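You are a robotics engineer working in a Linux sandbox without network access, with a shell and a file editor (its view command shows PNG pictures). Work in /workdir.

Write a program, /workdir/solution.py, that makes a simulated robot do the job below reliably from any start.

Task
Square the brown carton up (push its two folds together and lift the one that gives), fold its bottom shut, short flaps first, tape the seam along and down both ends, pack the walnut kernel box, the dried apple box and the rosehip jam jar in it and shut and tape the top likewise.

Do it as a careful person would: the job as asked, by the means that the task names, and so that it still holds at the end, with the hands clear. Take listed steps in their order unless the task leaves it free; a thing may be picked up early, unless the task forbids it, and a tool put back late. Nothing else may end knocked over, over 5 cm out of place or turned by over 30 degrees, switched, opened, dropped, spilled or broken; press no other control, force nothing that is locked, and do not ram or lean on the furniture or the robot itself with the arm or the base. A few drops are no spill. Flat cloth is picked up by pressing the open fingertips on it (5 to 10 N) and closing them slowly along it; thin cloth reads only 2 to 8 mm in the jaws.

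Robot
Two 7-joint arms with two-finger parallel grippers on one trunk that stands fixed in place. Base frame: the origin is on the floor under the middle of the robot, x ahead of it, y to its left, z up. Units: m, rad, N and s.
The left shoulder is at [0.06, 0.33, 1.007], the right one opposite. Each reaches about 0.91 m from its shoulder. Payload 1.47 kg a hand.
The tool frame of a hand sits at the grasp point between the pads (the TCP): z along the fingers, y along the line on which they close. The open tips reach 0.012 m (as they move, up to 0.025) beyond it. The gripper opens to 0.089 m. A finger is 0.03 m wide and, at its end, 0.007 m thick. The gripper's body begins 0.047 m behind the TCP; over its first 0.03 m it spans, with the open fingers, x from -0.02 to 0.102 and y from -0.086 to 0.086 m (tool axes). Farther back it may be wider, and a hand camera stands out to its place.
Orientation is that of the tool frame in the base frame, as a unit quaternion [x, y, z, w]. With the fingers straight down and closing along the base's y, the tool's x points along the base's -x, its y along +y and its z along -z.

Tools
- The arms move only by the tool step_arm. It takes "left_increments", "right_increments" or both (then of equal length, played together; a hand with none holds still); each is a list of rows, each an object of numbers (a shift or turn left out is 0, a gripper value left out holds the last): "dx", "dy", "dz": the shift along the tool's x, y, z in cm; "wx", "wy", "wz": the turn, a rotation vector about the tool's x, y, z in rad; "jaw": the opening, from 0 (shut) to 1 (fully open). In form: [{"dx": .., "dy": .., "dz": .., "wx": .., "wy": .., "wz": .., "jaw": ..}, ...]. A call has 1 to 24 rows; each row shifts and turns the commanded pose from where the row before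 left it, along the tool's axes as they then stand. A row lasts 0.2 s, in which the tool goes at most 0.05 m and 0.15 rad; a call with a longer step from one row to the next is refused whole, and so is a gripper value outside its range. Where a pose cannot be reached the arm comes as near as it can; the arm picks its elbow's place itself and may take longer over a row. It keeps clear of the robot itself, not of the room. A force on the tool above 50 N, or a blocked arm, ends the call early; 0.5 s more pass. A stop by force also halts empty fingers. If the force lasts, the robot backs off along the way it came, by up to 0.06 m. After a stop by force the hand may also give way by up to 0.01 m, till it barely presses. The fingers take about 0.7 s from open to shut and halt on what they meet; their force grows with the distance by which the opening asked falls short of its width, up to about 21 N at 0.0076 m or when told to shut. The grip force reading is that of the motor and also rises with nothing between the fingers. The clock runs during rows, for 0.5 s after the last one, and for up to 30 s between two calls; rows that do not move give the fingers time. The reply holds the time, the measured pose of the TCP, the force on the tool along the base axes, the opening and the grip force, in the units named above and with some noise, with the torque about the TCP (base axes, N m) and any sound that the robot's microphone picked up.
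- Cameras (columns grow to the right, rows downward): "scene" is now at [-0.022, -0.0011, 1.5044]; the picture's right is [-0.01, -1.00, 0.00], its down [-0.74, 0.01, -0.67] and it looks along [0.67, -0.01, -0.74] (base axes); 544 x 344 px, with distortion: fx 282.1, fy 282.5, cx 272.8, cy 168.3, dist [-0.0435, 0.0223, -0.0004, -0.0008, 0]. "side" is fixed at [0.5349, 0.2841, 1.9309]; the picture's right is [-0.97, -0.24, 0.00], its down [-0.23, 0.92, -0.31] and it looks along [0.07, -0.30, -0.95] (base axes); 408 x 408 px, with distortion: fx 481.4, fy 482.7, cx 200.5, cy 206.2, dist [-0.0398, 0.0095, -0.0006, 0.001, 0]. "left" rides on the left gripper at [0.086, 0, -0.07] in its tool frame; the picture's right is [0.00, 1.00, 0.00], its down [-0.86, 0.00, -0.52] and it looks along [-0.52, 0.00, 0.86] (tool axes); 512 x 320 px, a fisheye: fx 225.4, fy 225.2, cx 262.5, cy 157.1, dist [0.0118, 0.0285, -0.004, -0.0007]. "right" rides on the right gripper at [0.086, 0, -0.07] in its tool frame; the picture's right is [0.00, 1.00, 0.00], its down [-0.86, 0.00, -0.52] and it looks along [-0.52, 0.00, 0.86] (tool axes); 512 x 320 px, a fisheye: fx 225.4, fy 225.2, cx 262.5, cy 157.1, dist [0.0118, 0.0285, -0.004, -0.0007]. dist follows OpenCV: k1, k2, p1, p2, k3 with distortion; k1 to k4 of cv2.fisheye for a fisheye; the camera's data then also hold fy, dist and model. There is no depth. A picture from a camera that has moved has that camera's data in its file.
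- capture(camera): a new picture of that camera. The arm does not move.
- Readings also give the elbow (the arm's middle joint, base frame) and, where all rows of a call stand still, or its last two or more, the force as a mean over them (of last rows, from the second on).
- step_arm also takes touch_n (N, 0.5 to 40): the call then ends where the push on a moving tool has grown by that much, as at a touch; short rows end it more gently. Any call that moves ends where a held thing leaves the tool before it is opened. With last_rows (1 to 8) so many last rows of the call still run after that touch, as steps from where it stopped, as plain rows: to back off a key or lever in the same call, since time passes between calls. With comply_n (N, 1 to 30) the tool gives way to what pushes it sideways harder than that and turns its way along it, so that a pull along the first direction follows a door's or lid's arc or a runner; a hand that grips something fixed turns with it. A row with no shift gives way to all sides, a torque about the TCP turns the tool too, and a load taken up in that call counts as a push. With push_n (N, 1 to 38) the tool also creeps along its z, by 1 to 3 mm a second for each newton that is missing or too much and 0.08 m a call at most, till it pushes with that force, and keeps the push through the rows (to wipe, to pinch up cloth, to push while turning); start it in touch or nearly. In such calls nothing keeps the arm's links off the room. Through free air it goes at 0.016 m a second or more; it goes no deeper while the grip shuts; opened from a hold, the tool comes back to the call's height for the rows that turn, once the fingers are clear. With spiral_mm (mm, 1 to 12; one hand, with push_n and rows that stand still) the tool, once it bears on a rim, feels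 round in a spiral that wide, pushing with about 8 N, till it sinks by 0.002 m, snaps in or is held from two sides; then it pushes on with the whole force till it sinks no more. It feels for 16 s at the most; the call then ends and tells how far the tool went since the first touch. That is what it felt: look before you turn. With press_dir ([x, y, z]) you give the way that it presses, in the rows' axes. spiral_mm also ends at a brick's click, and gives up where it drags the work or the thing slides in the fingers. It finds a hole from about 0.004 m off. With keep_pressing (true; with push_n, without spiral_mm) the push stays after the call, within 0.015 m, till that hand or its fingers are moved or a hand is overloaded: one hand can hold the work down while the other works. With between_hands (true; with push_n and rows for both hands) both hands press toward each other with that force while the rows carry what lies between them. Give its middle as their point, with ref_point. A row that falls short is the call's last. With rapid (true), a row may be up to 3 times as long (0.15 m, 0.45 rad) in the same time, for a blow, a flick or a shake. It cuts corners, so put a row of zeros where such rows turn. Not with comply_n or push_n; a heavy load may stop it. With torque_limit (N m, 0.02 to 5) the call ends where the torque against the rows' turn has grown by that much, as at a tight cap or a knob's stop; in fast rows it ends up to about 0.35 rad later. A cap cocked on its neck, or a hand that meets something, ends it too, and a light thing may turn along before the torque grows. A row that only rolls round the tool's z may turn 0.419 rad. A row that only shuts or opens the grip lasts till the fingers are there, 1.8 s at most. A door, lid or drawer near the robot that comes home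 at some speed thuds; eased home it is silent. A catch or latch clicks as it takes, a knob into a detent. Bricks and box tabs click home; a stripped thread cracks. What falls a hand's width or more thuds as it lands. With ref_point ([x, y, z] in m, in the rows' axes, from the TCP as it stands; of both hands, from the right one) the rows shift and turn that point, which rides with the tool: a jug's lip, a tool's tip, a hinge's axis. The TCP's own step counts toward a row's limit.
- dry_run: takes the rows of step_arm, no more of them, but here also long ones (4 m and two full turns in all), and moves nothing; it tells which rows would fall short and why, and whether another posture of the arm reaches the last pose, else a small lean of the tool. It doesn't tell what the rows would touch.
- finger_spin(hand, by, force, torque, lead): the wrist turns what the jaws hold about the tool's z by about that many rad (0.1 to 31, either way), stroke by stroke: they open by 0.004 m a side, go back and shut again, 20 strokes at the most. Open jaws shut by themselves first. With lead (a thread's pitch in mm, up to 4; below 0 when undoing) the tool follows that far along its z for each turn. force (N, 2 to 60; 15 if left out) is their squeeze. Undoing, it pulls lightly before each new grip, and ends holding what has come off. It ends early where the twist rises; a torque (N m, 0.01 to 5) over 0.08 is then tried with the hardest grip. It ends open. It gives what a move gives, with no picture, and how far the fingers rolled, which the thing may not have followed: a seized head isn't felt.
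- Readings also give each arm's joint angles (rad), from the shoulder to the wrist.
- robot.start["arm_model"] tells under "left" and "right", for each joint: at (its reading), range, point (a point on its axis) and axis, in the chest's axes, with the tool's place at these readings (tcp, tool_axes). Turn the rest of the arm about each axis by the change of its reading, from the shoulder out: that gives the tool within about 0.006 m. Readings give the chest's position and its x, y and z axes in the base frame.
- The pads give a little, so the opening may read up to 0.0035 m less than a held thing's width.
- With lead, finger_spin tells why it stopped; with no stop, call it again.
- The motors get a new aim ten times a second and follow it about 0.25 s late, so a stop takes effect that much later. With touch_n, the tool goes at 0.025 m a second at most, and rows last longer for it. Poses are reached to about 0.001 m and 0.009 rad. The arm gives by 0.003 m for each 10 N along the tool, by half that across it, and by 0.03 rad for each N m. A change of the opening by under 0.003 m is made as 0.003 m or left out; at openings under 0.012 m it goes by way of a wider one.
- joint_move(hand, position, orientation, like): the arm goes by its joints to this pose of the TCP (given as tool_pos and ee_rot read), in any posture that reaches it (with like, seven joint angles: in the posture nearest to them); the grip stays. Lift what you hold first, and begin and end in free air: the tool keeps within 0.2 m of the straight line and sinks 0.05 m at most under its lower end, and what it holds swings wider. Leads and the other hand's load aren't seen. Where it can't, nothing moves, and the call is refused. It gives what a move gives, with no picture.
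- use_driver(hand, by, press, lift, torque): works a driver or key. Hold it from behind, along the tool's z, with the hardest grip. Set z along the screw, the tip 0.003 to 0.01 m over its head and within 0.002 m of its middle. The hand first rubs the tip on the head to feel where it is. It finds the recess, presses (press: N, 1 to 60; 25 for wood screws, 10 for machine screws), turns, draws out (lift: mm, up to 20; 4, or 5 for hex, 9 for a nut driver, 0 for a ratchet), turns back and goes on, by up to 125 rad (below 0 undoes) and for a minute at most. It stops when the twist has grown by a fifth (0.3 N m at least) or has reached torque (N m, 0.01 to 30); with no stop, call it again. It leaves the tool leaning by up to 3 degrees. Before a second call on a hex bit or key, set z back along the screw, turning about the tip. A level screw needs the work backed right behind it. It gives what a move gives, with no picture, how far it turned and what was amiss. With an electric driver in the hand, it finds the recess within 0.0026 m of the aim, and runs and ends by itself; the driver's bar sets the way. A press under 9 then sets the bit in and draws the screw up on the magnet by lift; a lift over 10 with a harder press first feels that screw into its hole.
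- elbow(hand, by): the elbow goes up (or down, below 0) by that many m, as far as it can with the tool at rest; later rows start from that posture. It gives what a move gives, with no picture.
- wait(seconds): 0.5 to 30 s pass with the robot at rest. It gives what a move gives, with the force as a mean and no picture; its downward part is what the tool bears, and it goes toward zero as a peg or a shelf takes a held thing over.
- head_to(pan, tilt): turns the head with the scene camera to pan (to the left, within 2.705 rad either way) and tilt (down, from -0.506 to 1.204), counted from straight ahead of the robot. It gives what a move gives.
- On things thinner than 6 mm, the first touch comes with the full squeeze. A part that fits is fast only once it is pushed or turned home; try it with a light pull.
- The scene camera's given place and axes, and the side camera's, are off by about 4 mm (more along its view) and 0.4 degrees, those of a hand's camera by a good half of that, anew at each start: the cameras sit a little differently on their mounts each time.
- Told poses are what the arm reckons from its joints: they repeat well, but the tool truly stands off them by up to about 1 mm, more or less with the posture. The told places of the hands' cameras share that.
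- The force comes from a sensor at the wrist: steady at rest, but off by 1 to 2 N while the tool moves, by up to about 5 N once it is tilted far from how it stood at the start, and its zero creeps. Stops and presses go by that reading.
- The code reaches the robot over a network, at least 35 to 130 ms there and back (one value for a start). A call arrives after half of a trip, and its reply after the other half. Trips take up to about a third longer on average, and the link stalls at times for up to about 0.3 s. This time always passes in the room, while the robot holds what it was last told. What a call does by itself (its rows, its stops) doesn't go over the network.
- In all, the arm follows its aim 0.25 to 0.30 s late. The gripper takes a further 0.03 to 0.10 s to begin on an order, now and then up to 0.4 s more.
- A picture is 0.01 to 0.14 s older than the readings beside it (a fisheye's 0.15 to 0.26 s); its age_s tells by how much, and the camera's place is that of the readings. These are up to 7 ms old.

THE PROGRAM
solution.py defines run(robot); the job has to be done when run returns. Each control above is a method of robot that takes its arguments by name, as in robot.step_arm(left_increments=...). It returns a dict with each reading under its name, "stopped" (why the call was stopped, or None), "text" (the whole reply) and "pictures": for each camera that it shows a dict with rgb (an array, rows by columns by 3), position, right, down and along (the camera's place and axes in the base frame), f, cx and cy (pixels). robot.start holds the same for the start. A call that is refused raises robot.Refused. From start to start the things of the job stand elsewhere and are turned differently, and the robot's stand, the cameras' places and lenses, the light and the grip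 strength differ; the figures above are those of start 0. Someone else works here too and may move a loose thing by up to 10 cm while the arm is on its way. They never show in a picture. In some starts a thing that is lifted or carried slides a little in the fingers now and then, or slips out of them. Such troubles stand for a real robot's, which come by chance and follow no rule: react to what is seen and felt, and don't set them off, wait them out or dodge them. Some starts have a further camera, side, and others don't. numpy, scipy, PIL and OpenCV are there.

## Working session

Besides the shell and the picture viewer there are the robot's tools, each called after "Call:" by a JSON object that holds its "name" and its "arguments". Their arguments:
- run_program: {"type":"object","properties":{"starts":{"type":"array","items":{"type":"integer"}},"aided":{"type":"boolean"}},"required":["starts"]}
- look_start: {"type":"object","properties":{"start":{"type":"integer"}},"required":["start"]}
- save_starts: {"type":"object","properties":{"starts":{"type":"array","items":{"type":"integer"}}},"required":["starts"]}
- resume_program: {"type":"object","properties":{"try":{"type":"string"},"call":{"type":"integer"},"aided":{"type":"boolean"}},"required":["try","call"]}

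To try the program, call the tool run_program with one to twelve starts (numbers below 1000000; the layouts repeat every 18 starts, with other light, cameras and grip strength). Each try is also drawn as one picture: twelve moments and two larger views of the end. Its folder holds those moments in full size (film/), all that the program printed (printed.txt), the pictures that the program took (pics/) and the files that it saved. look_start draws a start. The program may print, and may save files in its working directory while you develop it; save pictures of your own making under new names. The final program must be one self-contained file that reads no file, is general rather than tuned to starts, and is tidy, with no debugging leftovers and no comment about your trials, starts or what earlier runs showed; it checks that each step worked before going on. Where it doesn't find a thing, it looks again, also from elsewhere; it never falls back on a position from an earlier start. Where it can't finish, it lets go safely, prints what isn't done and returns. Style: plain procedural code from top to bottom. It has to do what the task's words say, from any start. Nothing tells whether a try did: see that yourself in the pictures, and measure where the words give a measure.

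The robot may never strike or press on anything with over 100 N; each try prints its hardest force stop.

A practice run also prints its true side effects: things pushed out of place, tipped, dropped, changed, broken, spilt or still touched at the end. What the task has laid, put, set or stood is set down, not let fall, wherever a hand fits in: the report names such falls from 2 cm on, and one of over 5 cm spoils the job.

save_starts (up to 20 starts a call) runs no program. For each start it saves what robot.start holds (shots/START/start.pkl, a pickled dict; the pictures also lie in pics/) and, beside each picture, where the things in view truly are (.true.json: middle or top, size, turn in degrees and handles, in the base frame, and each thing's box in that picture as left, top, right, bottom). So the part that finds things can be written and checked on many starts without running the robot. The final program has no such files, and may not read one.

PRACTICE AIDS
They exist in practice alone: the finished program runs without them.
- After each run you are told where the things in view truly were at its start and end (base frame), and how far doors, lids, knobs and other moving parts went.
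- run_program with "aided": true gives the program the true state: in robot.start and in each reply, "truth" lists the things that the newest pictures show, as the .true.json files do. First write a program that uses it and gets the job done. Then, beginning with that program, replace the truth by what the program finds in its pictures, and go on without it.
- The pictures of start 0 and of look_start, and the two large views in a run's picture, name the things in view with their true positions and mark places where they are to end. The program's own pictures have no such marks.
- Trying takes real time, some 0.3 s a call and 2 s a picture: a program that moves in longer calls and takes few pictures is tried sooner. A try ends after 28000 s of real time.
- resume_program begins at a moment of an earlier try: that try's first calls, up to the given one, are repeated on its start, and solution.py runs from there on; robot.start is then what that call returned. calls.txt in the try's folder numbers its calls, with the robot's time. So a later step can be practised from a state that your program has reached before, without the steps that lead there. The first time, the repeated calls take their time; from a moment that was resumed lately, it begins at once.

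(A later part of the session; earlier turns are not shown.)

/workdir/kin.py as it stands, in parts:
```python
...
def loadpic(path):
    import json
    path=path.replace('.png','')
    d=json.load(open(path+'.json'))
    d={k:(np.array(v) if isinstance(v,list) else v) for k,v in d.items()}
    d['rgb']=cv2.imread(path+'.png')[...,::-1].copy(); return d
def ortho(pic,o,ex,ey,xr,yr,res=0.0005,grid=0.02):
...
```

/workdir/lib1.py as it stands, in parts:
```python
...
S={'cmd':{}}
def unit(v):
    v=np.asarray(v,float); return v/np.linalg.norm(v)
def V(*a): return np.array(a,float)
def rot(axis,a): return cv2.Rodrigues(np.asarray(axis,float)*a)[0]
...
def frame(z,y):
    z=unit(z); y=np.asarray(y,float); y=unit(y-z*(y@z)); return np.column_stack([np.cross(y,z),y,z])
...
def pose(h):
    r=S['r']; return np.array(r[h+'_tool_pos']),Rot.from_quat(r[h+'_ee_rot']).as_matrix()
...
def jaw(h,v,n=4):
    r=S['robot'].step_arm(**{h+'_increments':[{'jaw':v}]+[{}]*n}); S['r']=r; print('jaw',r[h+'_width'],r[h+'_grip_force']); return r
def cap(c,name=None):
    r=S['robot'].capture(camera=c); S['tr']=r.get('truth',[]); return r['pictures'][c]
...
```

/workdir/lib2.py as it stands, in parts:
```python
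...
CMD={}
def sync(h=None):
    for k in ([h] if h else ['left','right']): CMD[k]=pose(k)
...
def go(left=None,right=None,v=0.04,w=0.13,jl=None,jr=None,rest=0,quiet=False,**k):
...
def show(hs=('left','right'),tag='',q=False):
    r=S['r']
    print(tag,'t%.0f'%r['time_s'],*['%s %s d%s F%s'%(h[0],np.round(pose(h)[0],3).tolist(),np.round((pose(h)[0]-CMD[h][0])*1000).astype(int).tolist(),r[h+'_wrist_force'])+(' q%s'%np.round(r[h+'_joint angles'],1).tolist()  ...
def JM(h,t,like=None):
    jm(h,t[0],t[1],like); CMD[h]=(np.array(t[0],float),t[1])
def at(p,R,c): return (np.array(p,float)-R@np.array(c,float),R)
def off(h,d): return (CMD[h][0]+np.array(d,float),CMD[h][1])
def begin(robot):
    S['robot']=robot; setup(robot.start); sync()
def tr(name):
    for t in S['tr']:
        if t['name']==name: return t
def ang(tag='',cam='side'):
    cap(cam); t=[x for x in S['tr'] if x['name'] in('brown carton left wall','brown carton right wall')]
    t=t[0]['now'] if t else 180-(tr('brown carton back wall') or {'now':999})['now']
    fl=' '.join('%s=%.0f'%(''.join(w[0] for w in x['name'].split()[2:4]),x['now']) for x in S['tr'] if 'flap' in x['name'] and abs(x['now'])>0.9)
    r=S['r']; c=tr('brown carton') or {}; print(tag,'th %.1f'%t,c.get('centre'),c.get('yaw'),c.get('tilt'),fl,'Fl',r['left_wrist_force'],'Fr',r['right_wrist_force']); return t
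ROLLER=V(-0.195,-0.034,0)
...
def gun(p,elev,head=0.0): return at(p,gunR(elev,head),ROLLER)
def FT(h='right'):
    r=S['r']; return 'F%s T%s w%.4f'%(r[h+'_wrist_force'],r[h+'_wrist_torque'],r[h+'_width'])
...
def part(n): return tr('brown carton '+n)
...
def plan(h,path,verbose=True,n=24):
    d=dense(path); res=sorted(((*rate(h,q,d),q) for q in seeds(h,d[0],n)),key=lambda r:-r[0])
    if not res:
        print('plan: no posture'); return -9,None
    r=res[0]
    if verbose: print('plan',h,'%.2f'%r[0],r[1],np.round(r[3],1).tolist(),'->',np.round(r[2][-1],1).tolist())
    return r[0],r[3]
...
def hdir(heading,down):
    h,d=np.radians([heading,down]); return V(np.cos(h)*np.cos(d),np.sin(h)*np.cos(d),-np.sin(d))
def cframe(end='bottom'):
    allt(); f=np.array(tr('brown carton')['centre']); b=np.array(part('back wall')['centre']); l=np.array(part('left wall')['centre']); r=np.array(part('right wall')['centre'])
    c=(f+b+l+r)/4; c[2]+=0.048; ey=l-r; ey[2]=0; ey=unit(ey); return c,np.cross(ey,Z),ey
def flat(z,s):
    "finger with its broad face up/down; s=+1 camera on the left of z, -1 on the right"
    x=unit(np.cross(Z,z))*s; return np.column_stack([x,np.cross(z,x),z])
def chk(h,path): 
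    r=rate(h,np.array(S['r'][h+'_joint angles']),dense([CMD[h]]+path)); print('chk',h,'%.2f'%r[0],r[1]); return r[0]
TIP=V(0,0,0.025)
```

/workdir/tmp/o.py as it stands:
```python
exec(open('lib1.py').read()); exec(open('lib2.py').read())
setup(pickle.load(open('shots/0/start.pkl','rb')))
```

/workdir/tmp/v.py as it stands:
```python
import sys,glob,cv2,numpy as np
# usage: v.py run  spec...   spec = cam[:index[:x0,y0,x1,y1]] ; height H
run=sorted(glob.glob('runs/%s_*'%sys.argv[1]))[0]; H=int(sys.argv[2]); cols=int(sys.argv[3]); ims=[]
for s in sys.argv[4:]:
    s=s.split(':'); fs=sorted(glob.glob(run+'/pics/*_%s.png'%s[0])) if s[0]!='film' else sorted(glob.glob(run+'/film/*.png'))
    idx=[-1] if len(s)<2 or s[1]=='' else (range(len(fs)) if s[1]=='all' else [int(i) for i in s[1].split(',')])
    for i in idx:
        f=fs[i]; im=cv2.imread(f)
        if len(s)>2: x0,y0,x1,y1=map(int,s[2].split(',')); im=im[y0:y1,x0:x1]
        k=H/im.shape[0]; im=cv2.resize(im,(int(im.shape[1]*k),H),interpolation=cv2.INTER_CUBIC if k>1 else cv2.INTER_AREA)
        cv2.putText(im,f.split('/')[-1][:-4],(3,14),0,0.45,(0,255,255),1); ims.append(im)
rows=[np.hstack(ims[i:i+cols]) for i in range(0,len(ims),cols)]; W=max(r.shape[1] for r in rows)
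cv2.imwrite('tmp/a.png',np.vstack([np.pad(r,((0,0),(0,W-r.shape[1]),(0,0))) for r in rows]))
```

```bash
cd /workdir
cat > tmp/e1.py <<'E'
def run(robot):
    begin(robot); c,ex,ey=cframe(); hd=np.degrees(np.arctan2(ex[1],ex[0])); print(c,hd)
    CMD['right']=off('right',[0,0,-0.002])
    def arc(n,al,r=0.06,o=0.004):
        a=np.radians(al); return c-0.0715*n+r*(n*np.sin(a)+Z*np.cos(a))+o*(-n*np.cos(a)+Z*np.sin(a))
    z=hdir(hd-90,55); RL=flat(z,1)
    F=lambda al:at(arc(ex,al,0.058)+0.06*ey,RL,V(0.012,0,0.025))
    print(RL[:,0],ex)
    pl=[(F(20)[0]+V(0,0.05,0.06),RL),F(20),F(50),F(70),F(88)]
    print(chk('left',pl))
    go(pl[:2],jl=0,quiet=True); ang()
    go([F(x) for x in (35,50,60,70,80,88)],v=0.02,rest=3); ang()
    p=at(c+0.06*ey+Z*0.001,RL,TIP)
    go(p,v=0.01,rest=3); ang()
    go(None,off('right',[0,0,0.05]),v=0.01,rest=2); ang()
    go(off('left',[0,0,-0.003]),v=0.01,rest=3); ang(); cap('left'); cap('scene')
    D=frame([0,0,-1],[0,1,0])
    go(None,off('right',[-0.03,-0.2,0.1]),quiet=True)
    JM('right',(V(0.665,-0.529,0.98),D),like=[-1.02,1.03,1.24,1.29,-0.96,1.45,-3.0])
    go(None,[(V(0.665,-0.529,0.9),D)],jr=0.6,quiet=True)
    go(None,[(V(0.665,-0.529,0.772),D)],quiet=True)
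    jaw('right',0)
    go(None,[(V(0.665,-0.529,0.9),D),(V(0.6,-0.45,1.1),D)],v=0.03,quiet=True)
    ax=unit([1,0,-1])
    go(None,[(V(0.6,-0.42,1.12),rot(ax,a)@D) for a in np.linspace(0,np.pi,7)[1:]],quiet=True); show(['right'],q=True)
    go(None,gun(c-0.14*ey-0.06*Z,90,np.radians(hd)),quiet=True); show(q=True); print(FT()); ang(); cap('scene'); cap('right')
E
cat lib1.py lib2.py tmp/e1.py > solution.py
```

```text
(no output)
```

Call:
{"name": "resume_program", "arguments": {"try": "030_start0", "call": 162, "aided": true}}

```text
start 0: the program ran to its end; ended at 262 s after 25 calls; force stops 0; side effects: parcel back bottom is still touched; parcel front bottom is still touched; parcel gun is still touched; picture: runs/031_start0/film.png
truly, at the start (base frame, m): brown carton middle [0.674, -0.18, 0.742], turned -90.0 degrees; walnut kernel box middle [0.626, 0.177, 0.769], turned -15.0 degrees; brown carton inside top [0.632, -0.18, 0.813], turned -90.0 degrees; dried apple box middle [0.601, 0.085, 0.767], turned -10.0 degrees; rosehip jam jar middle [0.65, 0.266, 0.781], turned -5.0 degrees; brown carton left bottom flap middle [0.595, -0.15, 0.748], turned to 0.0 degrees (shut 90.0, open 0.0); brown carton front bottom flap middle [0.591, -0.18, 0.742], turned to 0.0 degrees (shut 90.0, open 0.0); brown carton back bottom flap middle [0.591, -0.32, 0.751], turned to 0.0 degrees (shut 90.0, open 0.0); brown carton left wall middle [0.674, -0.15, 0.748], turned to 2.0 degrees (shut 90.0, open 0.0); brown carton back wall middle [0.674, -0.32, 0.751], turned to 178.0 degrees (shut 90.0, open 0.0)
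truly, at the end (base frame, m): brown carton middle [0.58, -0.165, 0.859], turned -105.0 degrees; walnut kernel box middle [0.626, 0.177, 0.769], turned -15.0 degrees; brown carton inside top [0.649, -0.184, 0.901], turned -105.0 degrees; dried apple box middle [0.601, 0.085, 0.767], turned -10.0 degrees; rosehip jam jar middle [0.65, 0.266, 0.781], turned -5.0 degrees; brown carton left bottom flap middle [0.664, -0.123, 0.903], turned to 89.7 degrees (shut 90.0, open 0.0); brown carton left wall middle [0.675, -0.089, 0.859], turned to 87.4 degrees (shut 90.0, open 0.0); brown carton front bottom flap middle [0.615, -0.175, 0.907], turned to 89.9 degrees (shut 90.0, open 0.0); blue tape gun middle [0.602, -0.374, 0.985], turned -21.0 degrees; brown carton back bottom flap middle [0.683, -0.199, 0.907], turned to 90.0 degrees (shut 90.0, open 0.0); brown carton back wall middle [0.717, -0.208, 0.859], turned to 92.6 degrees (shut 90.0, open 0.0); brown carton right bottom flap middle [0.633, -0.251, 0.903], turned to 89.7 degrees (shut 90.0, open 0.0); brown carton left top flap middle [0.675, -0.088, 0.779], turned to -1.3 degrees (shut 90.0, open 0.0); brown carton front top flap middle [0.58, -0.165, 0.775], turned to -0.1 degrees (shut 90.0, open 0.0); brown carton back top flap middle [0.715, -0.208, 0.775], turned to 3.2 degrees (shut 90.0, open 0.0); produce board middle [0.625, 0.174, 0.744], turned -15.0 degrees
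truly, parts that move: brown carton left bottom flap turns from 90 (shut) to 0 (open) degrees: 0 at the start, 0 to 90.9 on the way, 89.7 at the end; brown carton front bottom flap turns from 90 (shut) to 0 (open) degrees: 0 at the start, -0.4 to 89.9 on the way, 89.9 at the end; brown carton back bottom flap turns from 90 (shut) to 0 (open) degrees: 0 at the start, -11.1 to 90 on the way, 90 at the end; brown carton left wall turns from 90 (shut) to 0 (open) degrees: 2 at the start, 2 to 88.3 on the way, 87.4 at the end; brown carton back wall turns from 90 (shut) to 0 (open) degrees: 178 at the start, 91.7 to 178 on the way, 92.6 at the end; brown carton right bottom flap turns from 90 (shut) to 0 (open) degrees: 77.4 at the start, 77.4 to 90.9 on the way, 89.7 at the end; brown carton right wall turns from 90 (shut) to 0 (open) degrees: 87.4 at the start, 87.2 to 88.3 on the way, 87.4 at the end; brown carton left top flap turns from 90 (shut) to 0 (open) degrees: -1.4 at the start, -1.4 to -1.3 on the way, -1.3 at the end
[ 0.645  -0.1865  0.907 ] -14.24135874744779
[ 0.9693 -0.246   0.    ] [ 0.9693 -0.246   0.    ]
chk left 0.45 sing
0.4500552819281901
 th 87.5 [0.576, -0.166, 0.859] -104.0 90 bb=88 fb=35 lb=90 rb=90 bt=1 lt=-1 Fl [0.2, 0.2, -0.6] Fr [-0.2, -1.6, 2.5]
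 t233 l [0.638, -0.108, 0.938] d[0, 0, 4] F[-1.8, 0.9, 3.8]
 th 87.5 [0.578, -0.165, 0.859] -105.0 90 bb=88 lb=90 fb=82 rb=90 lt=-1 bt=2 Fl [-1.8, 0.9, 3.8] Fr [0.7, -1.4, 2.4]
 t235 l [0.663, -0.115, 0.932] d[0, 0, 4] F[-2.1, 1.0, 3.7]
 th 87.5 [0.579, -0.165, 0.859] -105.0 90 lb=90 bb=89 fb=89 rb=90 lt=-1 bt=2 Fl [-2.1, 1.0, 3.7] Fr [0.7, -1.1, 2.1]
 t238 r [0.662, -0.187, 0.987] d[-1, 0, -1] F[-0.4, -1.1, -1.1]
 th 87.5 [0.58, -0.165, 0.859] -105.0 90 lb=90 fb=88 bb=88 rb=90 lt=-1 bt=3 Fl [-0.9, 0.6, 4.6] Fr [-0.4, -1.1, -1.1]
 t239 l [0.664, -0.115, 0.932] d[1, -1, 6] F[-0.5, -0.2, 5.8]
 th 87.4 [0.58, -0.165, 0.859] -105.0 90 lb=90 fb=89 bb=89 rb=90 lt=-1 bt=3 Fl [-0.5, -0.2, 5.8] Fr [-0.6, -0.9, -1.1]
jm right t 244.2 p [ 0.6652 -0.5289  0.9811] F [0.0, -0.2, 0.0] T [0.05, 0.0, 0.0] w 0.0 q [-0.95, 0.96, 1.28, 1.11, -0.9, 1.62, -3.06] el [0.24, -0.5, 1.16]
jaw 0.022 20.9
 t260 r [0.6, -0.42, 1.12] d[0, 0, 0] F[-0.8, 0.1, -6.0] q[-1.6, 1.2, 1.9, 2.6, 0.4, -1.0, -1.5]
 t261 l [0.664, -0.115, 0.931] d[1, -1, 5] F[-0.3, -0.8, 5.6] q[0.3, 1.1, 0.5, 0.6, 0.1, 1.3, 0.2] r [0.603, -0.356, 1.042] d[0, 0, 0] F[-1.2, 0.0, -7.0] q[-1.0, 1.3, 1.6, 2.5, 0.2, -1.7, -1.3]
F[-1.2, 0.0, -7.0] T[-0.02, -0.38, -0.04] w0.0220
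 th 87.4 [0.58, -0.165, 0.859] -105.0 90 lb=90 fb=90 bb=90 rb=90 lt=-1 bt=3 Fl [-0.3, -0.8, 5.6] Fr [-1.2, 0.0, -7.0]
```

```bash
cd /workdir; tail -1 runs/031_start0/calls.txt; python3 tmp/v.py 031 400 3 scene left right side
```

```text
187 261.7 s capture
```

View /workdir/tmp/a.png

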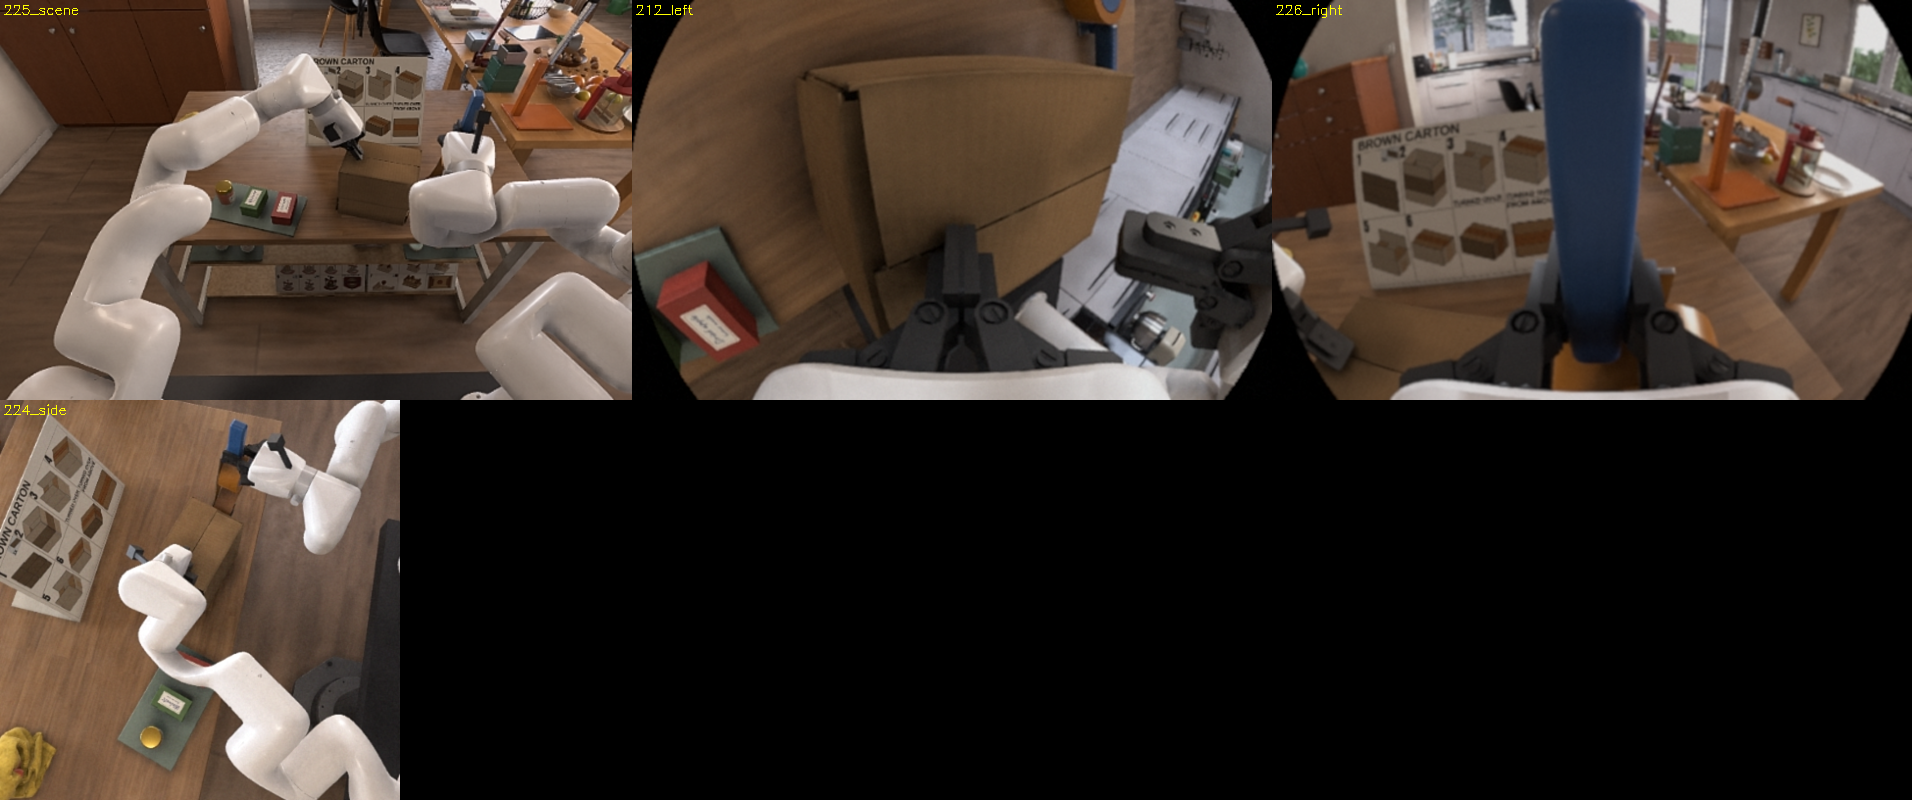

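```bash
cd /workdir; cat > tmp/p1.py <<'E'
exec(open('tmp/o.py').read())
c=V(0.649,-0.186,0.907)
for hd in (-15,0,20):
  h=np.radians(hd); ex=V(np.cos(h),np.sin(h),0); ey=np.cross(Z,ex)
  for e0,e1,e2 in ((90,60,35),(110,70,35),(130,90,20)):
    p=[gun(c-0.16*ey-0.06*Z,e0,h),gun(c-0.115*ey-0.06*Z,e0,h),gun(c-0.115*ey+0.013*Z,e0,h),gun(c+0.1*ey+0.013*Z,e1,h),gun(c+0.115*ey-0.06*Z,e2,h)]
    print(hd,e0,e1,e2,end=' '); plan('right',p,n=40)
E
python3 tmp/p1.py
```

```text
-15 90 60 35 plan right 0.23 lim [0.4, -0.2, -0.4, 2.5, -2.8, 0.8, 2.8] -> [0.8, 0.8, 0.0, 1.4, -1.9, 1.2, 1.3]
-15 110 70 35 plan right 0.03 lim [1.2, -0.7, -1.4, 2.6, -3.0, 1.0, 2.7] -> [1.3, 1.0, -0.8, 1.4, -1.4, 0.8, 1.4]
-15 130 90 20 plan right -0.16 in [0.8, 1.4, -1.4, 2.6, 0.1, -1.5, 2.0] -> [1.4, 1.4, -1.3, 1.3, -0.7, 0.5, 0.9]
0 90 60 35 plan right 0.29 in [-0.7, 0.4, 0.6, 2.4, -0.1, -1.2, -0.2] -> [0.6, 1.1, 0.5, 1.4, 0.8, -1.4, -1.8]
0 110 70 35 plan right 0.25 in [-0.7, 0.5, 0.4, 2.4, -0.4, -1.2, 0.3] -> [0.7, 1.0, 0.4, 1.4, 0.8, -1.3, -1.7]
0 130 90 20 plan right 0.19 lim [-1.5, 1.4, 1.3, 2.4, -0.3, -0.9, -0.4] -> [0.7, 1.3, 0.6, 1.1, 0.7, -1.4, -2.2]
20 90 60 35 plan right 0.31 in [-0.1, 0.6, -0.3, 2.0, -0.7, -1.2, 0.5] -> [0.9, 0.7, -0.0, 2.1, 0.5, -1.3, -1.1]
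20 110 70 35 plan right 0.36 lim [-0.4, 0.8, -0.1, 1.7, -0.9, -1.2, 0.9] -> [0.8, 0.7, 0.1, 2.1, 0.5, -1.3, -1.2]
20 130 90 20 plan right 0.27 lim [-0.7, 1.0, 0.3, 1.5, -1.1, -1.0, 1.1] -> [0.7, 0.8, 0.3, 2.0, 0.5, -1.4, -1.6]
```

```bash
cd /workdir
cat > tmp/e1.py <<'E'
def run(robot):
    begin(robot); c,ex,ey=cframe(); h=np.arctan2(ex[1],ex[0]); print(c,h)
    CMD['left']=off('left',[0,0,-0.005])
    go(off('left',[0,0,-0.003]),rest=2)
    S['r']=robot.elbow(hand='right',by=0.2); sync('right'); show(['right'],q=True)
    G=lambda l,z,e:gun(c+l*ey+z*Z,e,h)
    go(None,G(-0.125,-0.065,90),rest=2); ang()
    go(None,G(-0.10,-0.065,90),v=0.003,touch_n=2); print((pose('right')[0]+pose('right')[1]@ROLLER-c)@ey); ang()
    go(None,off('right',0.003*ey),v=0.003,rest=3,quiet=True); ang(); cap('left')
    for i in range(5):
        go(None,off('right',0.01*Z),v=0.005,rest=3,quiet=True); ang(i); print(FT())
    go(None,off('right',-0.03*ey),v=0.005,rest=3,quiet=True); ang('away'); print(FT()); cap('scene'); cap('right')
    print([t['name'] for t in S['tr']])
E
cat lib1.py lib2.py tmp/e1.py > solution.py
```

```text
(no output)
```

Call:
{"name": "resume_program", "arguments": {"try": "031_start0", "call": 187, "aided": true}}

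```text
start 0: the program ran to its end; ended at 284 s after 24 calls; force stops 0; side effects: parcel back bottom is still touched; parcel front bottom is still touched; parcel gun is still touched; picture: runs/032_start0/film.png
truly, at the start (base frame, m): brown carton middle [0.674, -0.18, 0.742], turned -90.0 degrees; walnut kernel box middle [0.626, 0.177, 0.769], turned -15.0 degrees; brown carton inside top [0.632, -0.18, 0.813], turned -90.0 degrees; dried apple box middle [0.601, 0.085, 0.767], turned -10.0 degrees; rosehip jam jar middle [0.65, 0.266, 0.781], turned -5.0 degrees; brown carton left bottom flap middle [0.595, -0.15, 0.748], turned to 0.0 degrees (shut 90.0, open 0.0); brown carton front bottom flap middle [0.591, -0.18, 0.742], turned to 0.0 degrees (shut 90.0, open 0.0); brown carton back bottom flap middle [0.591, -0.32, 0.751], turned to 0.0 degrees (shut 90.0, open 0.0); brown carton left wall middle [0.674, -0.15, 0.748], turned to 2.0 degrees (shut 90.0, open 0.0); brown carton back wall middle [0.674, -0.32, 0.751], turned to 178.0 degrees (shut 90.0, open 0.0)
truly, at the end (base frame, m): brown carton middle [0.582, -0.165, 0.859], turned -105.0 degrees; walnut kernel box middle [0.626, 0.177, 0.769], turned -15.0 degrees; brown carton inside top [0.652, -0.183, 0.901], turned -105.0 degrees; dried apple box middle [0.601, 0.085, 0.767], turned -10.0 degrees; rosehip jam jar middle [0.65, 0.266, 0.781], turned -5.0 degrees; brown carton left bottom flap middle [0.666, -0.122, 0.903], turned to 89.6 degrees (shut 90.0, open 0.0); brown carton left wall middle [0.677, -0.087, 0.859], turned to 87.4 degrees (shut 90.0, open 0.0); brown carton front bottom flap middle [0.617, -0.174, 0.909], turned to 87.6 degrees (shut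 90.0, open 0.0); blue tape gun middle [0.603, -0.373, 1.031], turned -11.0 degrees; brown carton back bottom flap middle [0.685, -0.198, 0.909], turned to 87.6 degrees (shut 90.0, open 0.0); brown carton back wall middle [0.72, -0.207, 0.859], turned to 92.6 degrees (shut 90.0, open 0.0); brown carton right bottom flap middle [0.636, -0.25, 0.903], turned to 89.6 degrees (shut 90.0, open 0.0); brown carton left top flap middle [0.677, -0.087, 0.779], turned to -1.2 degrees (shut 90.0, open 0.0); brown carton front top flap middle [0.582, -0.165, 0.775], turned to -0.3 degrees (shut 90.0, open 0.0); brown carton back top flap middle [0.718, -0.206, 0.775], turned to 3.0 degrees (shut 90.0, open 0.0); produce board middle [0.625, 0.174, 0.744], turned -15.0 degrees
truly, parts that move: brown carton left bottom flap turns from 90 (shut) to 0 (open) degrees: 0 at the start, 0 to 89.9 on the way, 89.6 at the end; brown carton front bottom flap turns from 90 (shut) to 0 (open) degrees: 0 at the start, 0 to 90.2 on the way, 87.6 at the end; brown carton back bottom flap turns from 90 (shut) to 0 (open) degrees: 0 at the start, 0 to 90.2 on the way, 87.6 at the end; brown carton left wall turns from 90 (shut) to 0 (open) degrees: 2 at the start, 2 to 87.5 on the way, 87.4 at the end; brown carton back wall turns from 90 (shut) to 0 (open) degrees: 178 at the start, 92.5 to 178 on the way, 92.6 at the end; brown carton right bottom flap turns from 90 (shut) to 0 (open) degrees: 89.6 at the start, 89.6 to 89.9 on the way, 89.6 at the end; brown carton right wall turns from 90 (shut) to 0 (open) degrees: 87.5 at the start, 87.4 to 87.5 on the way, 87.4 at the end; brown carton back top flap turns from 90 (shut) to 0 (open) degrees: 1.3 at the start, 1.1 to 3.7 on the way, 3 at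 the end
[ 0.6485 -0.1867  0.907 ] -0.26409222529551923
 t263 l [0.664, -0.115, 0.93] d[0, 0, 8] F[-1.7, 0.8, 7.6]
 t265 r [0.602, -0.355, 1.042] d[0, 0, 0] F[-0.3, 1.4, -6.0] q[-0.4, 0.4, 0.6, 2.5, 0.4, -1.4, -0.3] right hand out of reach, approached as far as the arm can: row 1
 t266 r [0.607, -0.341, 1.037] d[0, 0, 0] F[-0.5, 0.7, -6.1]
 th 87.4 [0.58, -0.165, 0.859] -105.0 90 lb=90 fb=90 bb=90 rb=90 lt=-1 bt=4 Fl [-0.9, 0.7, 7.4] Fr [-0.5, 0.7, -6.1]
 t268 r [0.611, -0.328, 1.037] d[0, 0, 0] F[-0.7, 0.0, -6.6] stopped in row 7 (right hand): the force on the tool changed by as much as was asked; the commanded 
-0.1138563921242761
 th 87.4 [0.581, -0.165, 0.859] -105.0 90 lb=90 fb=88 bb=88 rb=90 lt=-1 bt=4 Fl [-1.4, 1.1, 4.0] Fr [-0.7, 0.0, -6.6]
 th 87.4 [0.582, -0.165, 0.859] -105.0 90 lb=90 fb=88 bb=88 rb=90 lt=-1 bt=4 Fl [-0.3, 1.5, 4.2] Fr [-1.1, -1.7, -6.1]
0 th 87.4 [0.582, -0.165, 0.859] -105.0 90 lb=90 fb=88 bb=88 rb=90 lt=-1 bt=3 Fl [-0.2, 1.4, 4.3] Fr [-0.9, -1.9, -5.9]
F[-0.9, -1.9, -5.9] T[-0.47, -0.11, -0.15] w0.0220
1 th 87.4 [0.582, -0.165, 0.859] -105.0 90 lb=90 fb=88 bb=88 rb=90 lt=-1 bt=3 Fl [-0.1, 1.7, 4.3] Fr [-1.4, -1.9, -6.4]
F[-1.4, -1.9, -6.4] T[-0.47, -0.14, -0.11] w0.0220
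2 th 87.4 [0.582, -0.165, 0.859] -105.0 90 lb=90 fb=88 bb=88 rb=90 lt=-1 bt=3 Fl [0.0, 1.7, 4.3] Fr [-1.5, -1.7, -5.7]
F[-1.5, -1.7, -5.7] T[-0.44, -0.11, -0.13] w0.0220
3 th 87.4 [0.582, -0.165, 0.859] -105.0 90 lb=90 fb=88 bb=88 rb=90 lt=-1 bt=3 Fl [0.0, 1.5, 4.2] Fr [-1.3, -1.2, -6.1]
F[-1.3, -1.2, -6.1] T[-0.37, -0.16, -0.14] w0.0220
4 th 87.4 [0.582, -0.165, 0.859] -105.0 90 lb=90 fb=88 bb=88 rb=90 lt=-1 bt=3 Fl [-0.1, 1.8, 4.3] Fr [-1.4, -1.6, -6.6]
F[-1.4, -1.6, -6.6] T[-0.47, -0.15, -0.14] w0.0220
away th 87.4 [0.582, -0.165, 0.859] -105.0 90 lb=90 fb=88 bb=88 rb=90 lt=-1 bt=3 Fl [-0.3, 1.8, 4.3] Fr [-0.4, 0.8, -6.1]
F[-0.4, 0.8, -6.1] T[0.01, -0.28, -0.11] w0.0220
['brown carton', 'walnut kernel box', 'brown carton inside', 'dried apple box', 'rosehip jam jar', 'brown carton left bottom flap', 'brown carton left wall', 'brown carton front bottom flap', 'blue tape gun', 'brown carton back bottom flap', 'brown carton back wall', 'brown carton right bottom flap', 'brown carton left top flap', 'brown carton front top flap', 'brown carton back top flap', 'produce board']
```

```bash
cd /workdir; tail -1 runs/032_start0/calls.txt; python3 tmp/v.py 032 400 3 side:2,7,8:150,20,300,170 scene:-1:260,60,460,220 right
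```

```text
211 283.4 s capture
```

View /workdir/tmp/a.png

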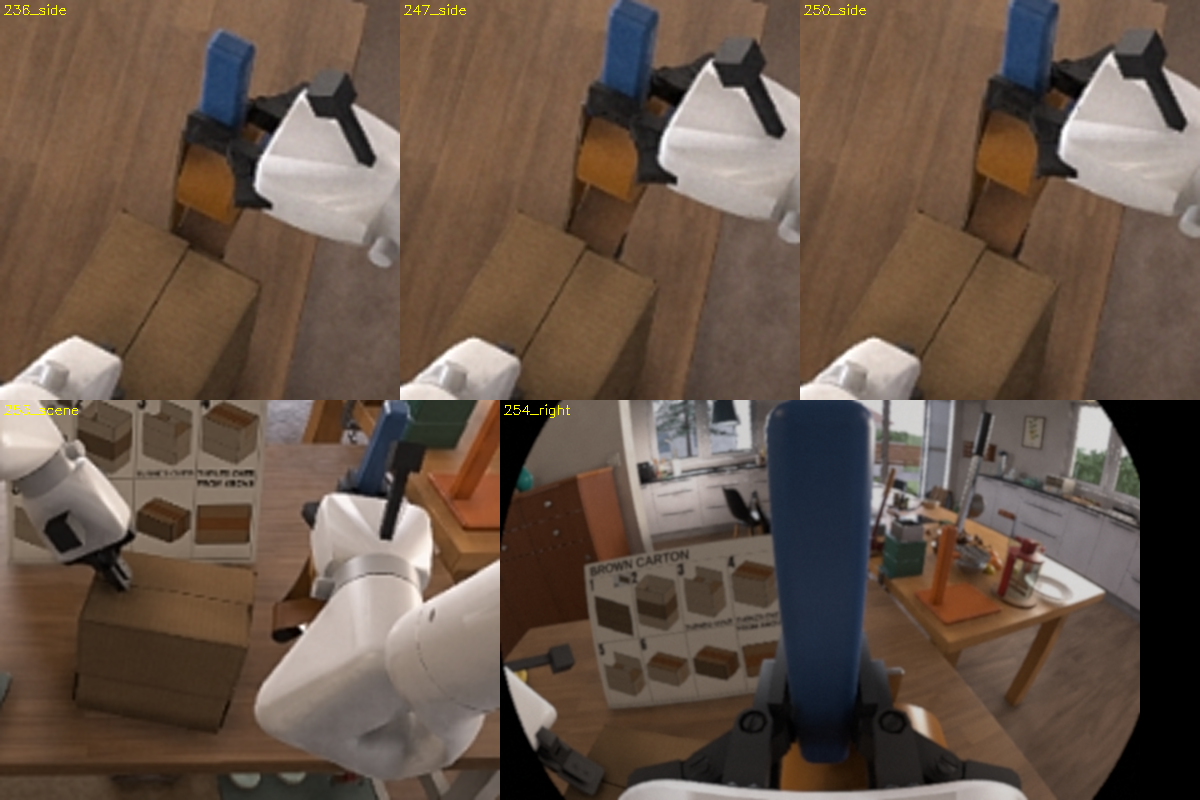

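```bash
cd /workdir; cat > tmp/p2.py <<'E'
from kin import *
exec(open('tmp/o.py').read())
import glob
c=V(0.652,-0.183,0.907); h=-0.264; ex=V(np.cos(h),np.sin(h),0); ey=np.cross(Z,ex)
ims=[]
for n,z in (('236',-0.065),('247',-0.015)):
    pic=loadpic('runs/032_start0/pics/%s_side'%n)
    ims.append(ortho(pic,c+Z*z,ex,ey,(-0.1,0.1),(-0.2,-0.04),res=0.0004))
pic=loadpic('runs/032_start0/pics/253_scene')
ims.append(ortho(pic,c,-ey,Z,(0.05,0.25),(-0.08,0.08),res=0.0004))
cv2.imwrite('tmp/a.png',np.hstack(ims))
E
python3 tmp/p2.py; grep -n "gun" shots/0/pics/*.true.json | head -c 100; python3 - <<'E'
import json,glob
for f in glob.glob('/workdir/shots/[0-3]/pics/*.true.json'):
    for t in json.load(open(f))['things']:
        if 'gun' in t['name']: print(f[15:],t)
E
```

```text
(no output)
```

View /workdir/tmp/a.png

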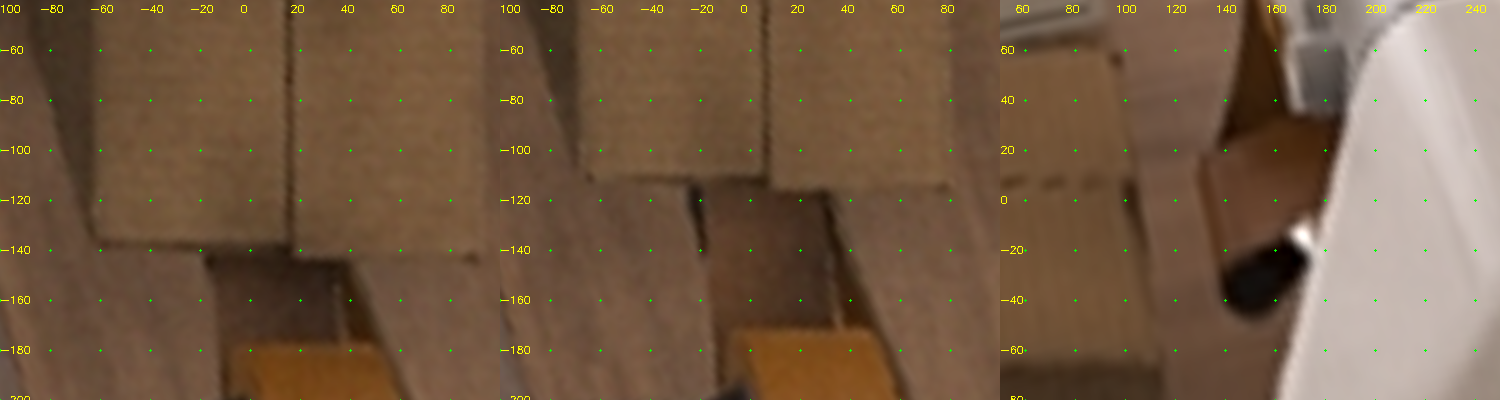

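```bash
cd /workdir
cat > tmp/e1.py <<'E'
def run(robot):
    begin(robot); c,ex,ey=cframe(); h=np.arctan2(ex[1],ex[0]); print(c,h)
    CMD['left']=off('left',[0,0,-0.005])
    go(off('left',[0,0,-0.012]),v=0.004,rest=2)
    G=lambda l,z,e:gun(c+l*ey+z*Z,e,h)
    go(None,G(-0.125,-0.065,90),rest=2,quiet=True); print(FT())
    go(None,G(-0.103,-0.065,90),v=0.005,rest=3); ang()
    for z in (-0.04,-0.01):
        go(None,G(-0.103,z,90),v=0.005,rest=3,quiet=True); print(FT())
    for a in (30,60,90):
        a=np.radians(a); go(None,G(-0.1-0.004*np.cos(a),0.003+0.004*np.sin(a),90),v=0.005,rest=3,quiet=True); print(FT())
    for l in (-0.08,-0.05,-0.02):
        go(None,G(l,0.007,90),v=0.01,rest=3,quiet=True); print(FT(),pose('right')[0]-CMD['right'][0])
    ang(); cap('scene'); cap('left')
    go(None,off('right',0.03*Z),v=0.005,rest=3,quiet=True); ang('away'); print(FT()); cap('scene'); cap('left')
E
cat lib1.py lib2.py tmp/e1.py > solution.py
```

```text
(no output)
```

Call:
{"name": "resume_program", "arguments": {"try": "032_start0", "call": 211, "aided": true}}

```text
start 0: the program crashed; ended at 284 s after 4 calls; force stops 0; side effects: parcel back bottom is still touched; parcel front bottom is still touched; parcel gun is still touched; picture: runs/033_start0/film.png
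truly, at the start (base frame, m): brown carton middle [0.674, -0.18, 0.742], turned -90.0 degrees; walnut kernel box middle [0.626, 0.177, 0.769], turned -15.0 degrees; brown carton inside top [0.632, -0.18, 0.813], turned -90.0 degrees; dried apple box middle [0.601, 0.085, 0.767], turned -10.0 degrees; rosehip jam jar middle [0.65, 0.266, 0.781], turned -5.0 degrees; brown carton left bottom flap middle [0.595, -0.15, 0.748], turned to 0.0 degrees (shut 90.0, open 0.0); brown carton front bottom flap middle [0.591, -0.18, 0.742], turned to 0.0 degrees (shut 90.0, open 0.0); brown carton back bottom flap middle [0.591, -0.32, 0.751], turned to 0.0 degrees (shut 90.0, open 0.0); brown carton left wall middle [0.674, -0.15, 0.748], turned to 2.0 degrees (shut 90.0, open 0.0); brown carton back wall middle [0.674, -0.32, 0.751], turned to 178.0 degrees (shut 90.0, open 0.0)
truly, at the end (base frame, m): brown carton middle [0.582, -0.165, 0.859], turned -105.0 degrees; walnut kernel box middle [0.626, 0.177, 0.769], turned -15.0 degrees; brown carton inside top [0.652, -0.183, 0.901], turned -105.0 degrees; dried apple box middle [0.601, 0.085, 0.767], turned -10.0 degrees; rosehip jam jar middle [0.65, 0.266, 0.781], turned -5.0 degrees; brown carton left bottom flap middle [0.666, -0.122, 0.903], turned to 89.6 degrees (shut 90.0, open 0.0); brown carton left wall middle [0.677, -0.087, 0.859], turned to 87.4 degrees (shut 90.0, open 0.0); brown carton front bottom flap middle [0.617, -0.174, 0.909], turned to 87.6 degrees (shut 90.0, open 0.0); blue tape gun middle [0.603, -0.373, 1.031], turned -11.0 degrees; brown carton back bottom flap middle [0.685, -0.198, 0.909], turned to 87.6 degrees (shut 90.0, open 0.0); brown carton back wall middle [0.72, -0.207, 0.859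], turned to 92.6 degrees (shut 90.0, open 0.0); brown carton right bottom flap middle [0.636, -0.25, 0.903], turned to 89.6 degrees (shut 90.0, open 0.0); brown carton left top flap middle [0.677, -0.087, 0.779], turned to -1.2 degrees (shut 90.0, open 0.0); brown carton front top flap middle [0.582, -0.165, 0.775], turned to -0.3 degrees (shut 90.0, open 0.0); brown carton back top flap middle [0.718, -0.207, 0.775], turned to 3.0 degrees (shut 90.0, open 0.0); produce board middle [0.625, 0.174, 0.744], turned -15.0 degrees
truly, parts that move: brown carton left bottom flap turns from 90 (shut) to 0 (open) degrees: 0 at the start, 0 to 89.9 on the way, 89.6 at the end; brown carton front bottom flap turns from 90 (shut) to 0 (open) degrees: 0 at the start, 0 to 90.2 on the way, 87.6 at the end; brown carton back bottom flap turns from 90 (shut) to 0 (open) degrees: 0 at the start, 0 to 90.2 on the way, 87.6 at the end; brown carton left wall turns from 90 (shut) to 0 (open) degrees: 2 at the start, 2 to 87.4 on the way, 87.4 at the end; brown carton back wall turns from 90 (shut) to 0 (open) degrees: 178 at the start, 92.6 to 178 on the way, 92.6 at the end; brown carton right bottom flap turns from 90 (shut) to 0 (open) degrees: 89.7 at the start, 89.6 to 89.9 on the way, 89.6 at the end; brown carton left top flap turns from 90 (shut) to 0 (open) degrees: -1.3 at the start, -1.3 to -1.2 on the way, -1.2 at the end; brown carton front top flap turns from 90 (shut) to 0 (open) degrees: -0.1 at the start, -0.5 to -0.1 on the way, -0.3 at the end
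Traceback (most recent call last):
  File "solution.py", line 239, in run
    begin(robot); c,ex,ey=cframe(); h=np.arctan2(ex[1],ex[0]); print(c,h)
                          ~~~~~~^^
  File "solution.py", line 230, in cframe
    allt(); f=np.array(tr('brown carton')['centre']); b=np.array(part('back wall')['centre']); l=np.array(part('left wall')['centre']); r=np.array(part('right wall')['centre'])
                                                                                                                                                   ~~~~~~~~~~~~~~~~~~^^^^^^^^^^
TypeError: 'NoneType' object is not subscriptable
```

```bash
cd /workdir; cat >> lib2.py <<'E'
def cframe():
    T={}
    for cam in ('side','scene','left','right'):
        cap(cam)
        for t in S['tr']: T[t['name']]=t
        if 'brown carton' in T and 'brown carton back wall' in T: break
    S['tr']=list(T.values()); f=tr('brown carton'); c=(np.array(f['centre'])+np.array(part('back wall')['centre']))/2; c[2]+=0.048
    a=np.radians(f['yaw']); ey=V(np.cos(a),np.sin(a),0); ey*=np.sign(ey[1]); return c,np.cross(ey,Z),ey
E
cat lib1.py lib2.py tmp/e1.py > solution.py
```

```text
(no output)
```

Call:
{"name": "resume_program", "arguments": {"try": "032_start0", "call": 211, "aided": true}}

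```text
start 0: the program ran to its end; ended at 308 s after 20 calls; force stops 0; side effects: parcel back bottom is still touched; parcel front bottom is still touched; parcel gun is still touched; picture: runs/034_start0/film.png
truly, at the start (base frame, m): brown carton middle [0.674, -0.18, 0.742], turned -90.0 degrees; walnut kernel box middle [0.626, 0.177, 0.769], turned -15.0 degrees; brown carton inside top [0.632, -0.18, 0.813], turned -90.0 degrees; dried apple box middle [0.601, 0.085, 0.767], turned -10.0 degrees; rosehip jam jar middle [0.65, 0.266, 0.781], turned -5.0 degrees; brown carton left bottom flap middle [0.595, -0.15, 0.748], turned to 0.0 degrees (shut 90.0, open 0.0); brown carton front bottom flap middle [0.591, -0.18, 0.742], turned to 0.0 degrees (shut 90.0, open 0.0); brown carton back bottom flap middle [0.591, -0.32, 0.751], turned to 0.0 degrees (shut 90.0, open 0.0); brown carton left wall middle [0.674, -0.15, 0.748], turned to 2.0 degrees (shut 90.0, open 0.0); brown carton back wall middle [0.674, -0.32, 0.751], turned to 178.0 degrees (shut 90.0, open 0.0)
truly, at the end (base frame, m): brown carton middle [0.584, -0.165, 0.859], turned -104.0 degrees; walnut kernel box middle [0.626, 0.177, 0.769], turned -15.0 degrees; brown carton inside top [0.653, -0.183, 0.901], turned -104.0 degrees; dried apple box middle [0.601, 0.085, 0.767], turned -10.0 degrees; rosehip jam jar middle [0.65, 0.266, 0.781], turned -5.0 degrees; brown carton left bottom flap middle [0.668, -0.122, 0.903], turned to 90.0 degrees (shut 90.0, open 0.0); brown carton left wall middle [0.678, -0.088, 0.859], turned to 87.5 degrees (shut 90.0, open 0.0); brown carton front bottom flap middle [0.618, -0.174, 0.907], turned to 90.3 degrees (shut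 90.0, open 0.0); blue tape gun middle [0.635, -0.256, 1.078], turned 69.0 degrees; brown carton back bottom flap middle [0.687, -0.198, 0.907], turned to 90.3 degrees (shut 90.0, open 0.0); brown carton back wall middle [0.721, -0.207, 0.859], turned to 92.5 degrees (shut 90.0, open 0.0); brown carton right bottom flap middle [0.637, -0.251, 0.903], turned to 90.0 degrees (shut 90.0, open 0.0); brown carton left top flap middle [0.678, -0.087, 0.779], turned to -1.2 degrees (shut 90.0, open 0.0); brown carton front top flap middle [0.583, -0.165, 0.775], turned to -0.9 degrees (shut 90.0, open 0.0); brown carton back top flap middle [0.719, -0.206, 0.775], turned to 3.8 degrees (shut 90.0, open 0.0); produce board middle [0.625, 0.174, 0.744], turned -15.0 degrees
truly, parts that move: brown carton left bottom flap turns from 90 (shut) to 0 (open) degrees: 0 at the start, 0 to 90 on the way, 90 at the end; brown carton front bottom flap turns from 90 (shut) to 0 (open) degrees: 0 at the start, 0 to 90.3 on the way, 90.3 at the end; brown carton back bottom flap turns from 90 (shut) to 0 (open) degrees: 0 at the start, 0 to 90.3 on the way, 90.3 at the end; brown carton left wall turns from 90 (shut) to 0 (open) degrees: 2 at the start, 2 to 87.5 on the way, 87.5 at the end; brown carton back wall turns from 90 (shut) to 0 (open) degrees: 178 at the start, 92.5 to 178 on the way, 92.5 at the end; brown carton right bottom flap turns from 90 (shut) to 0 (open) degrees: 89.6 at the start, 89.6 to 90 on the way, 90 at the end; brown carton left top flap turns from 90 (shut) to 0 (open) degrees: -1.2 at the start, -1.2 to -1.2 on the way, -1.2 at the end; brown carton front top flap turns from 90 (shut) to 0 (open) degrees: -0.3 at the start, -1 to -0.3 on the way, -0.9 at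 the end
[ 0.651 -0.186  0.907] -0.2617993877991495
 t285 l [0.667, -0.114, 0.93] d[1, 0, 13] F[-1.4, 2.7, 11.6]
F[-0.5, 0.7, -5.9] T[0.02, -0.25, -0.09] w0.0220
 t289 r [0.615, -0.322, 1.036] d[0, -3, -1] F[-1.7, -3.5, -6.5]
 th 87.4 [0.584, -0.165, 0.859] -105.0 90 lb=90 fb=90 bb=90 rb=90 lt=-1 ft=-1 bt=4 Fl [-0.7, 2.1, 11.4] Fr [-1.7, -3.5, -6.5]
F[-1.7, -3.1, -6.2] T[-0.78, -0.02, -0.22] w0.0220
F[-2.1, -2.9, -6.7] T[-0.72, -0.05, -0.16] w0.0223
F[-1.3, -2.3, -4.3] T[-0.56, -0.18, -0.18] w0.0223
F[-1.6, -2.6, -4.3] T[-0.58, -0.19, -0.13] w0.0223
F[-1.7, -2.9, -2.8] T[-0.6, -0.13, -0.1] w0.0223
F[-2.0, -4.9, 1.7] T[-1.01, 0.02, -0.13] w0.0249 [-0.0004 -0.0039  0.0045]
F[-2.2, -5.0, -1.7] T[-1.2, -0.01, -0.2] w0.0299 [-0.001  -0.0044  0.0029]
F[-2.6, -5.7, -0.2] T[-1.41, 0.17, -0.13] w0.0348 [-0.0006 -0.0049  0.0028]
 th 87.4 [0.584, -0.165, 0.859] -104.0 90 lb=90 fb=90 bb=90 rb=90 lt=-1 ft=-1 bt=4 Fl [-0.4, 2.2, 11.1] Fr [-2.6, -5.7, -0.2]
away th 87.5 [0.584, -0.165, 0.859] -104.0 90 lb=90 fb=90 bb=90 rb=90 lt=-1 bt=4 Fl [-0.6, 2.2, 11.4] Fr [-0.4, 0.7, -6.3]
F[-0.4, 0.7, -6.3] T[0.0, -0.31, -0.09] w0.0220
```

```bash
cd /workdir; tail -1 runs/034_start0/calls.txt; python3 tmp/v.py 034 400 3 side:-2,-1:150,20,300,170 scene:-2,-1:240,60,440,220 left:-2,-1
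```

```text
231 308.3 s capture
```

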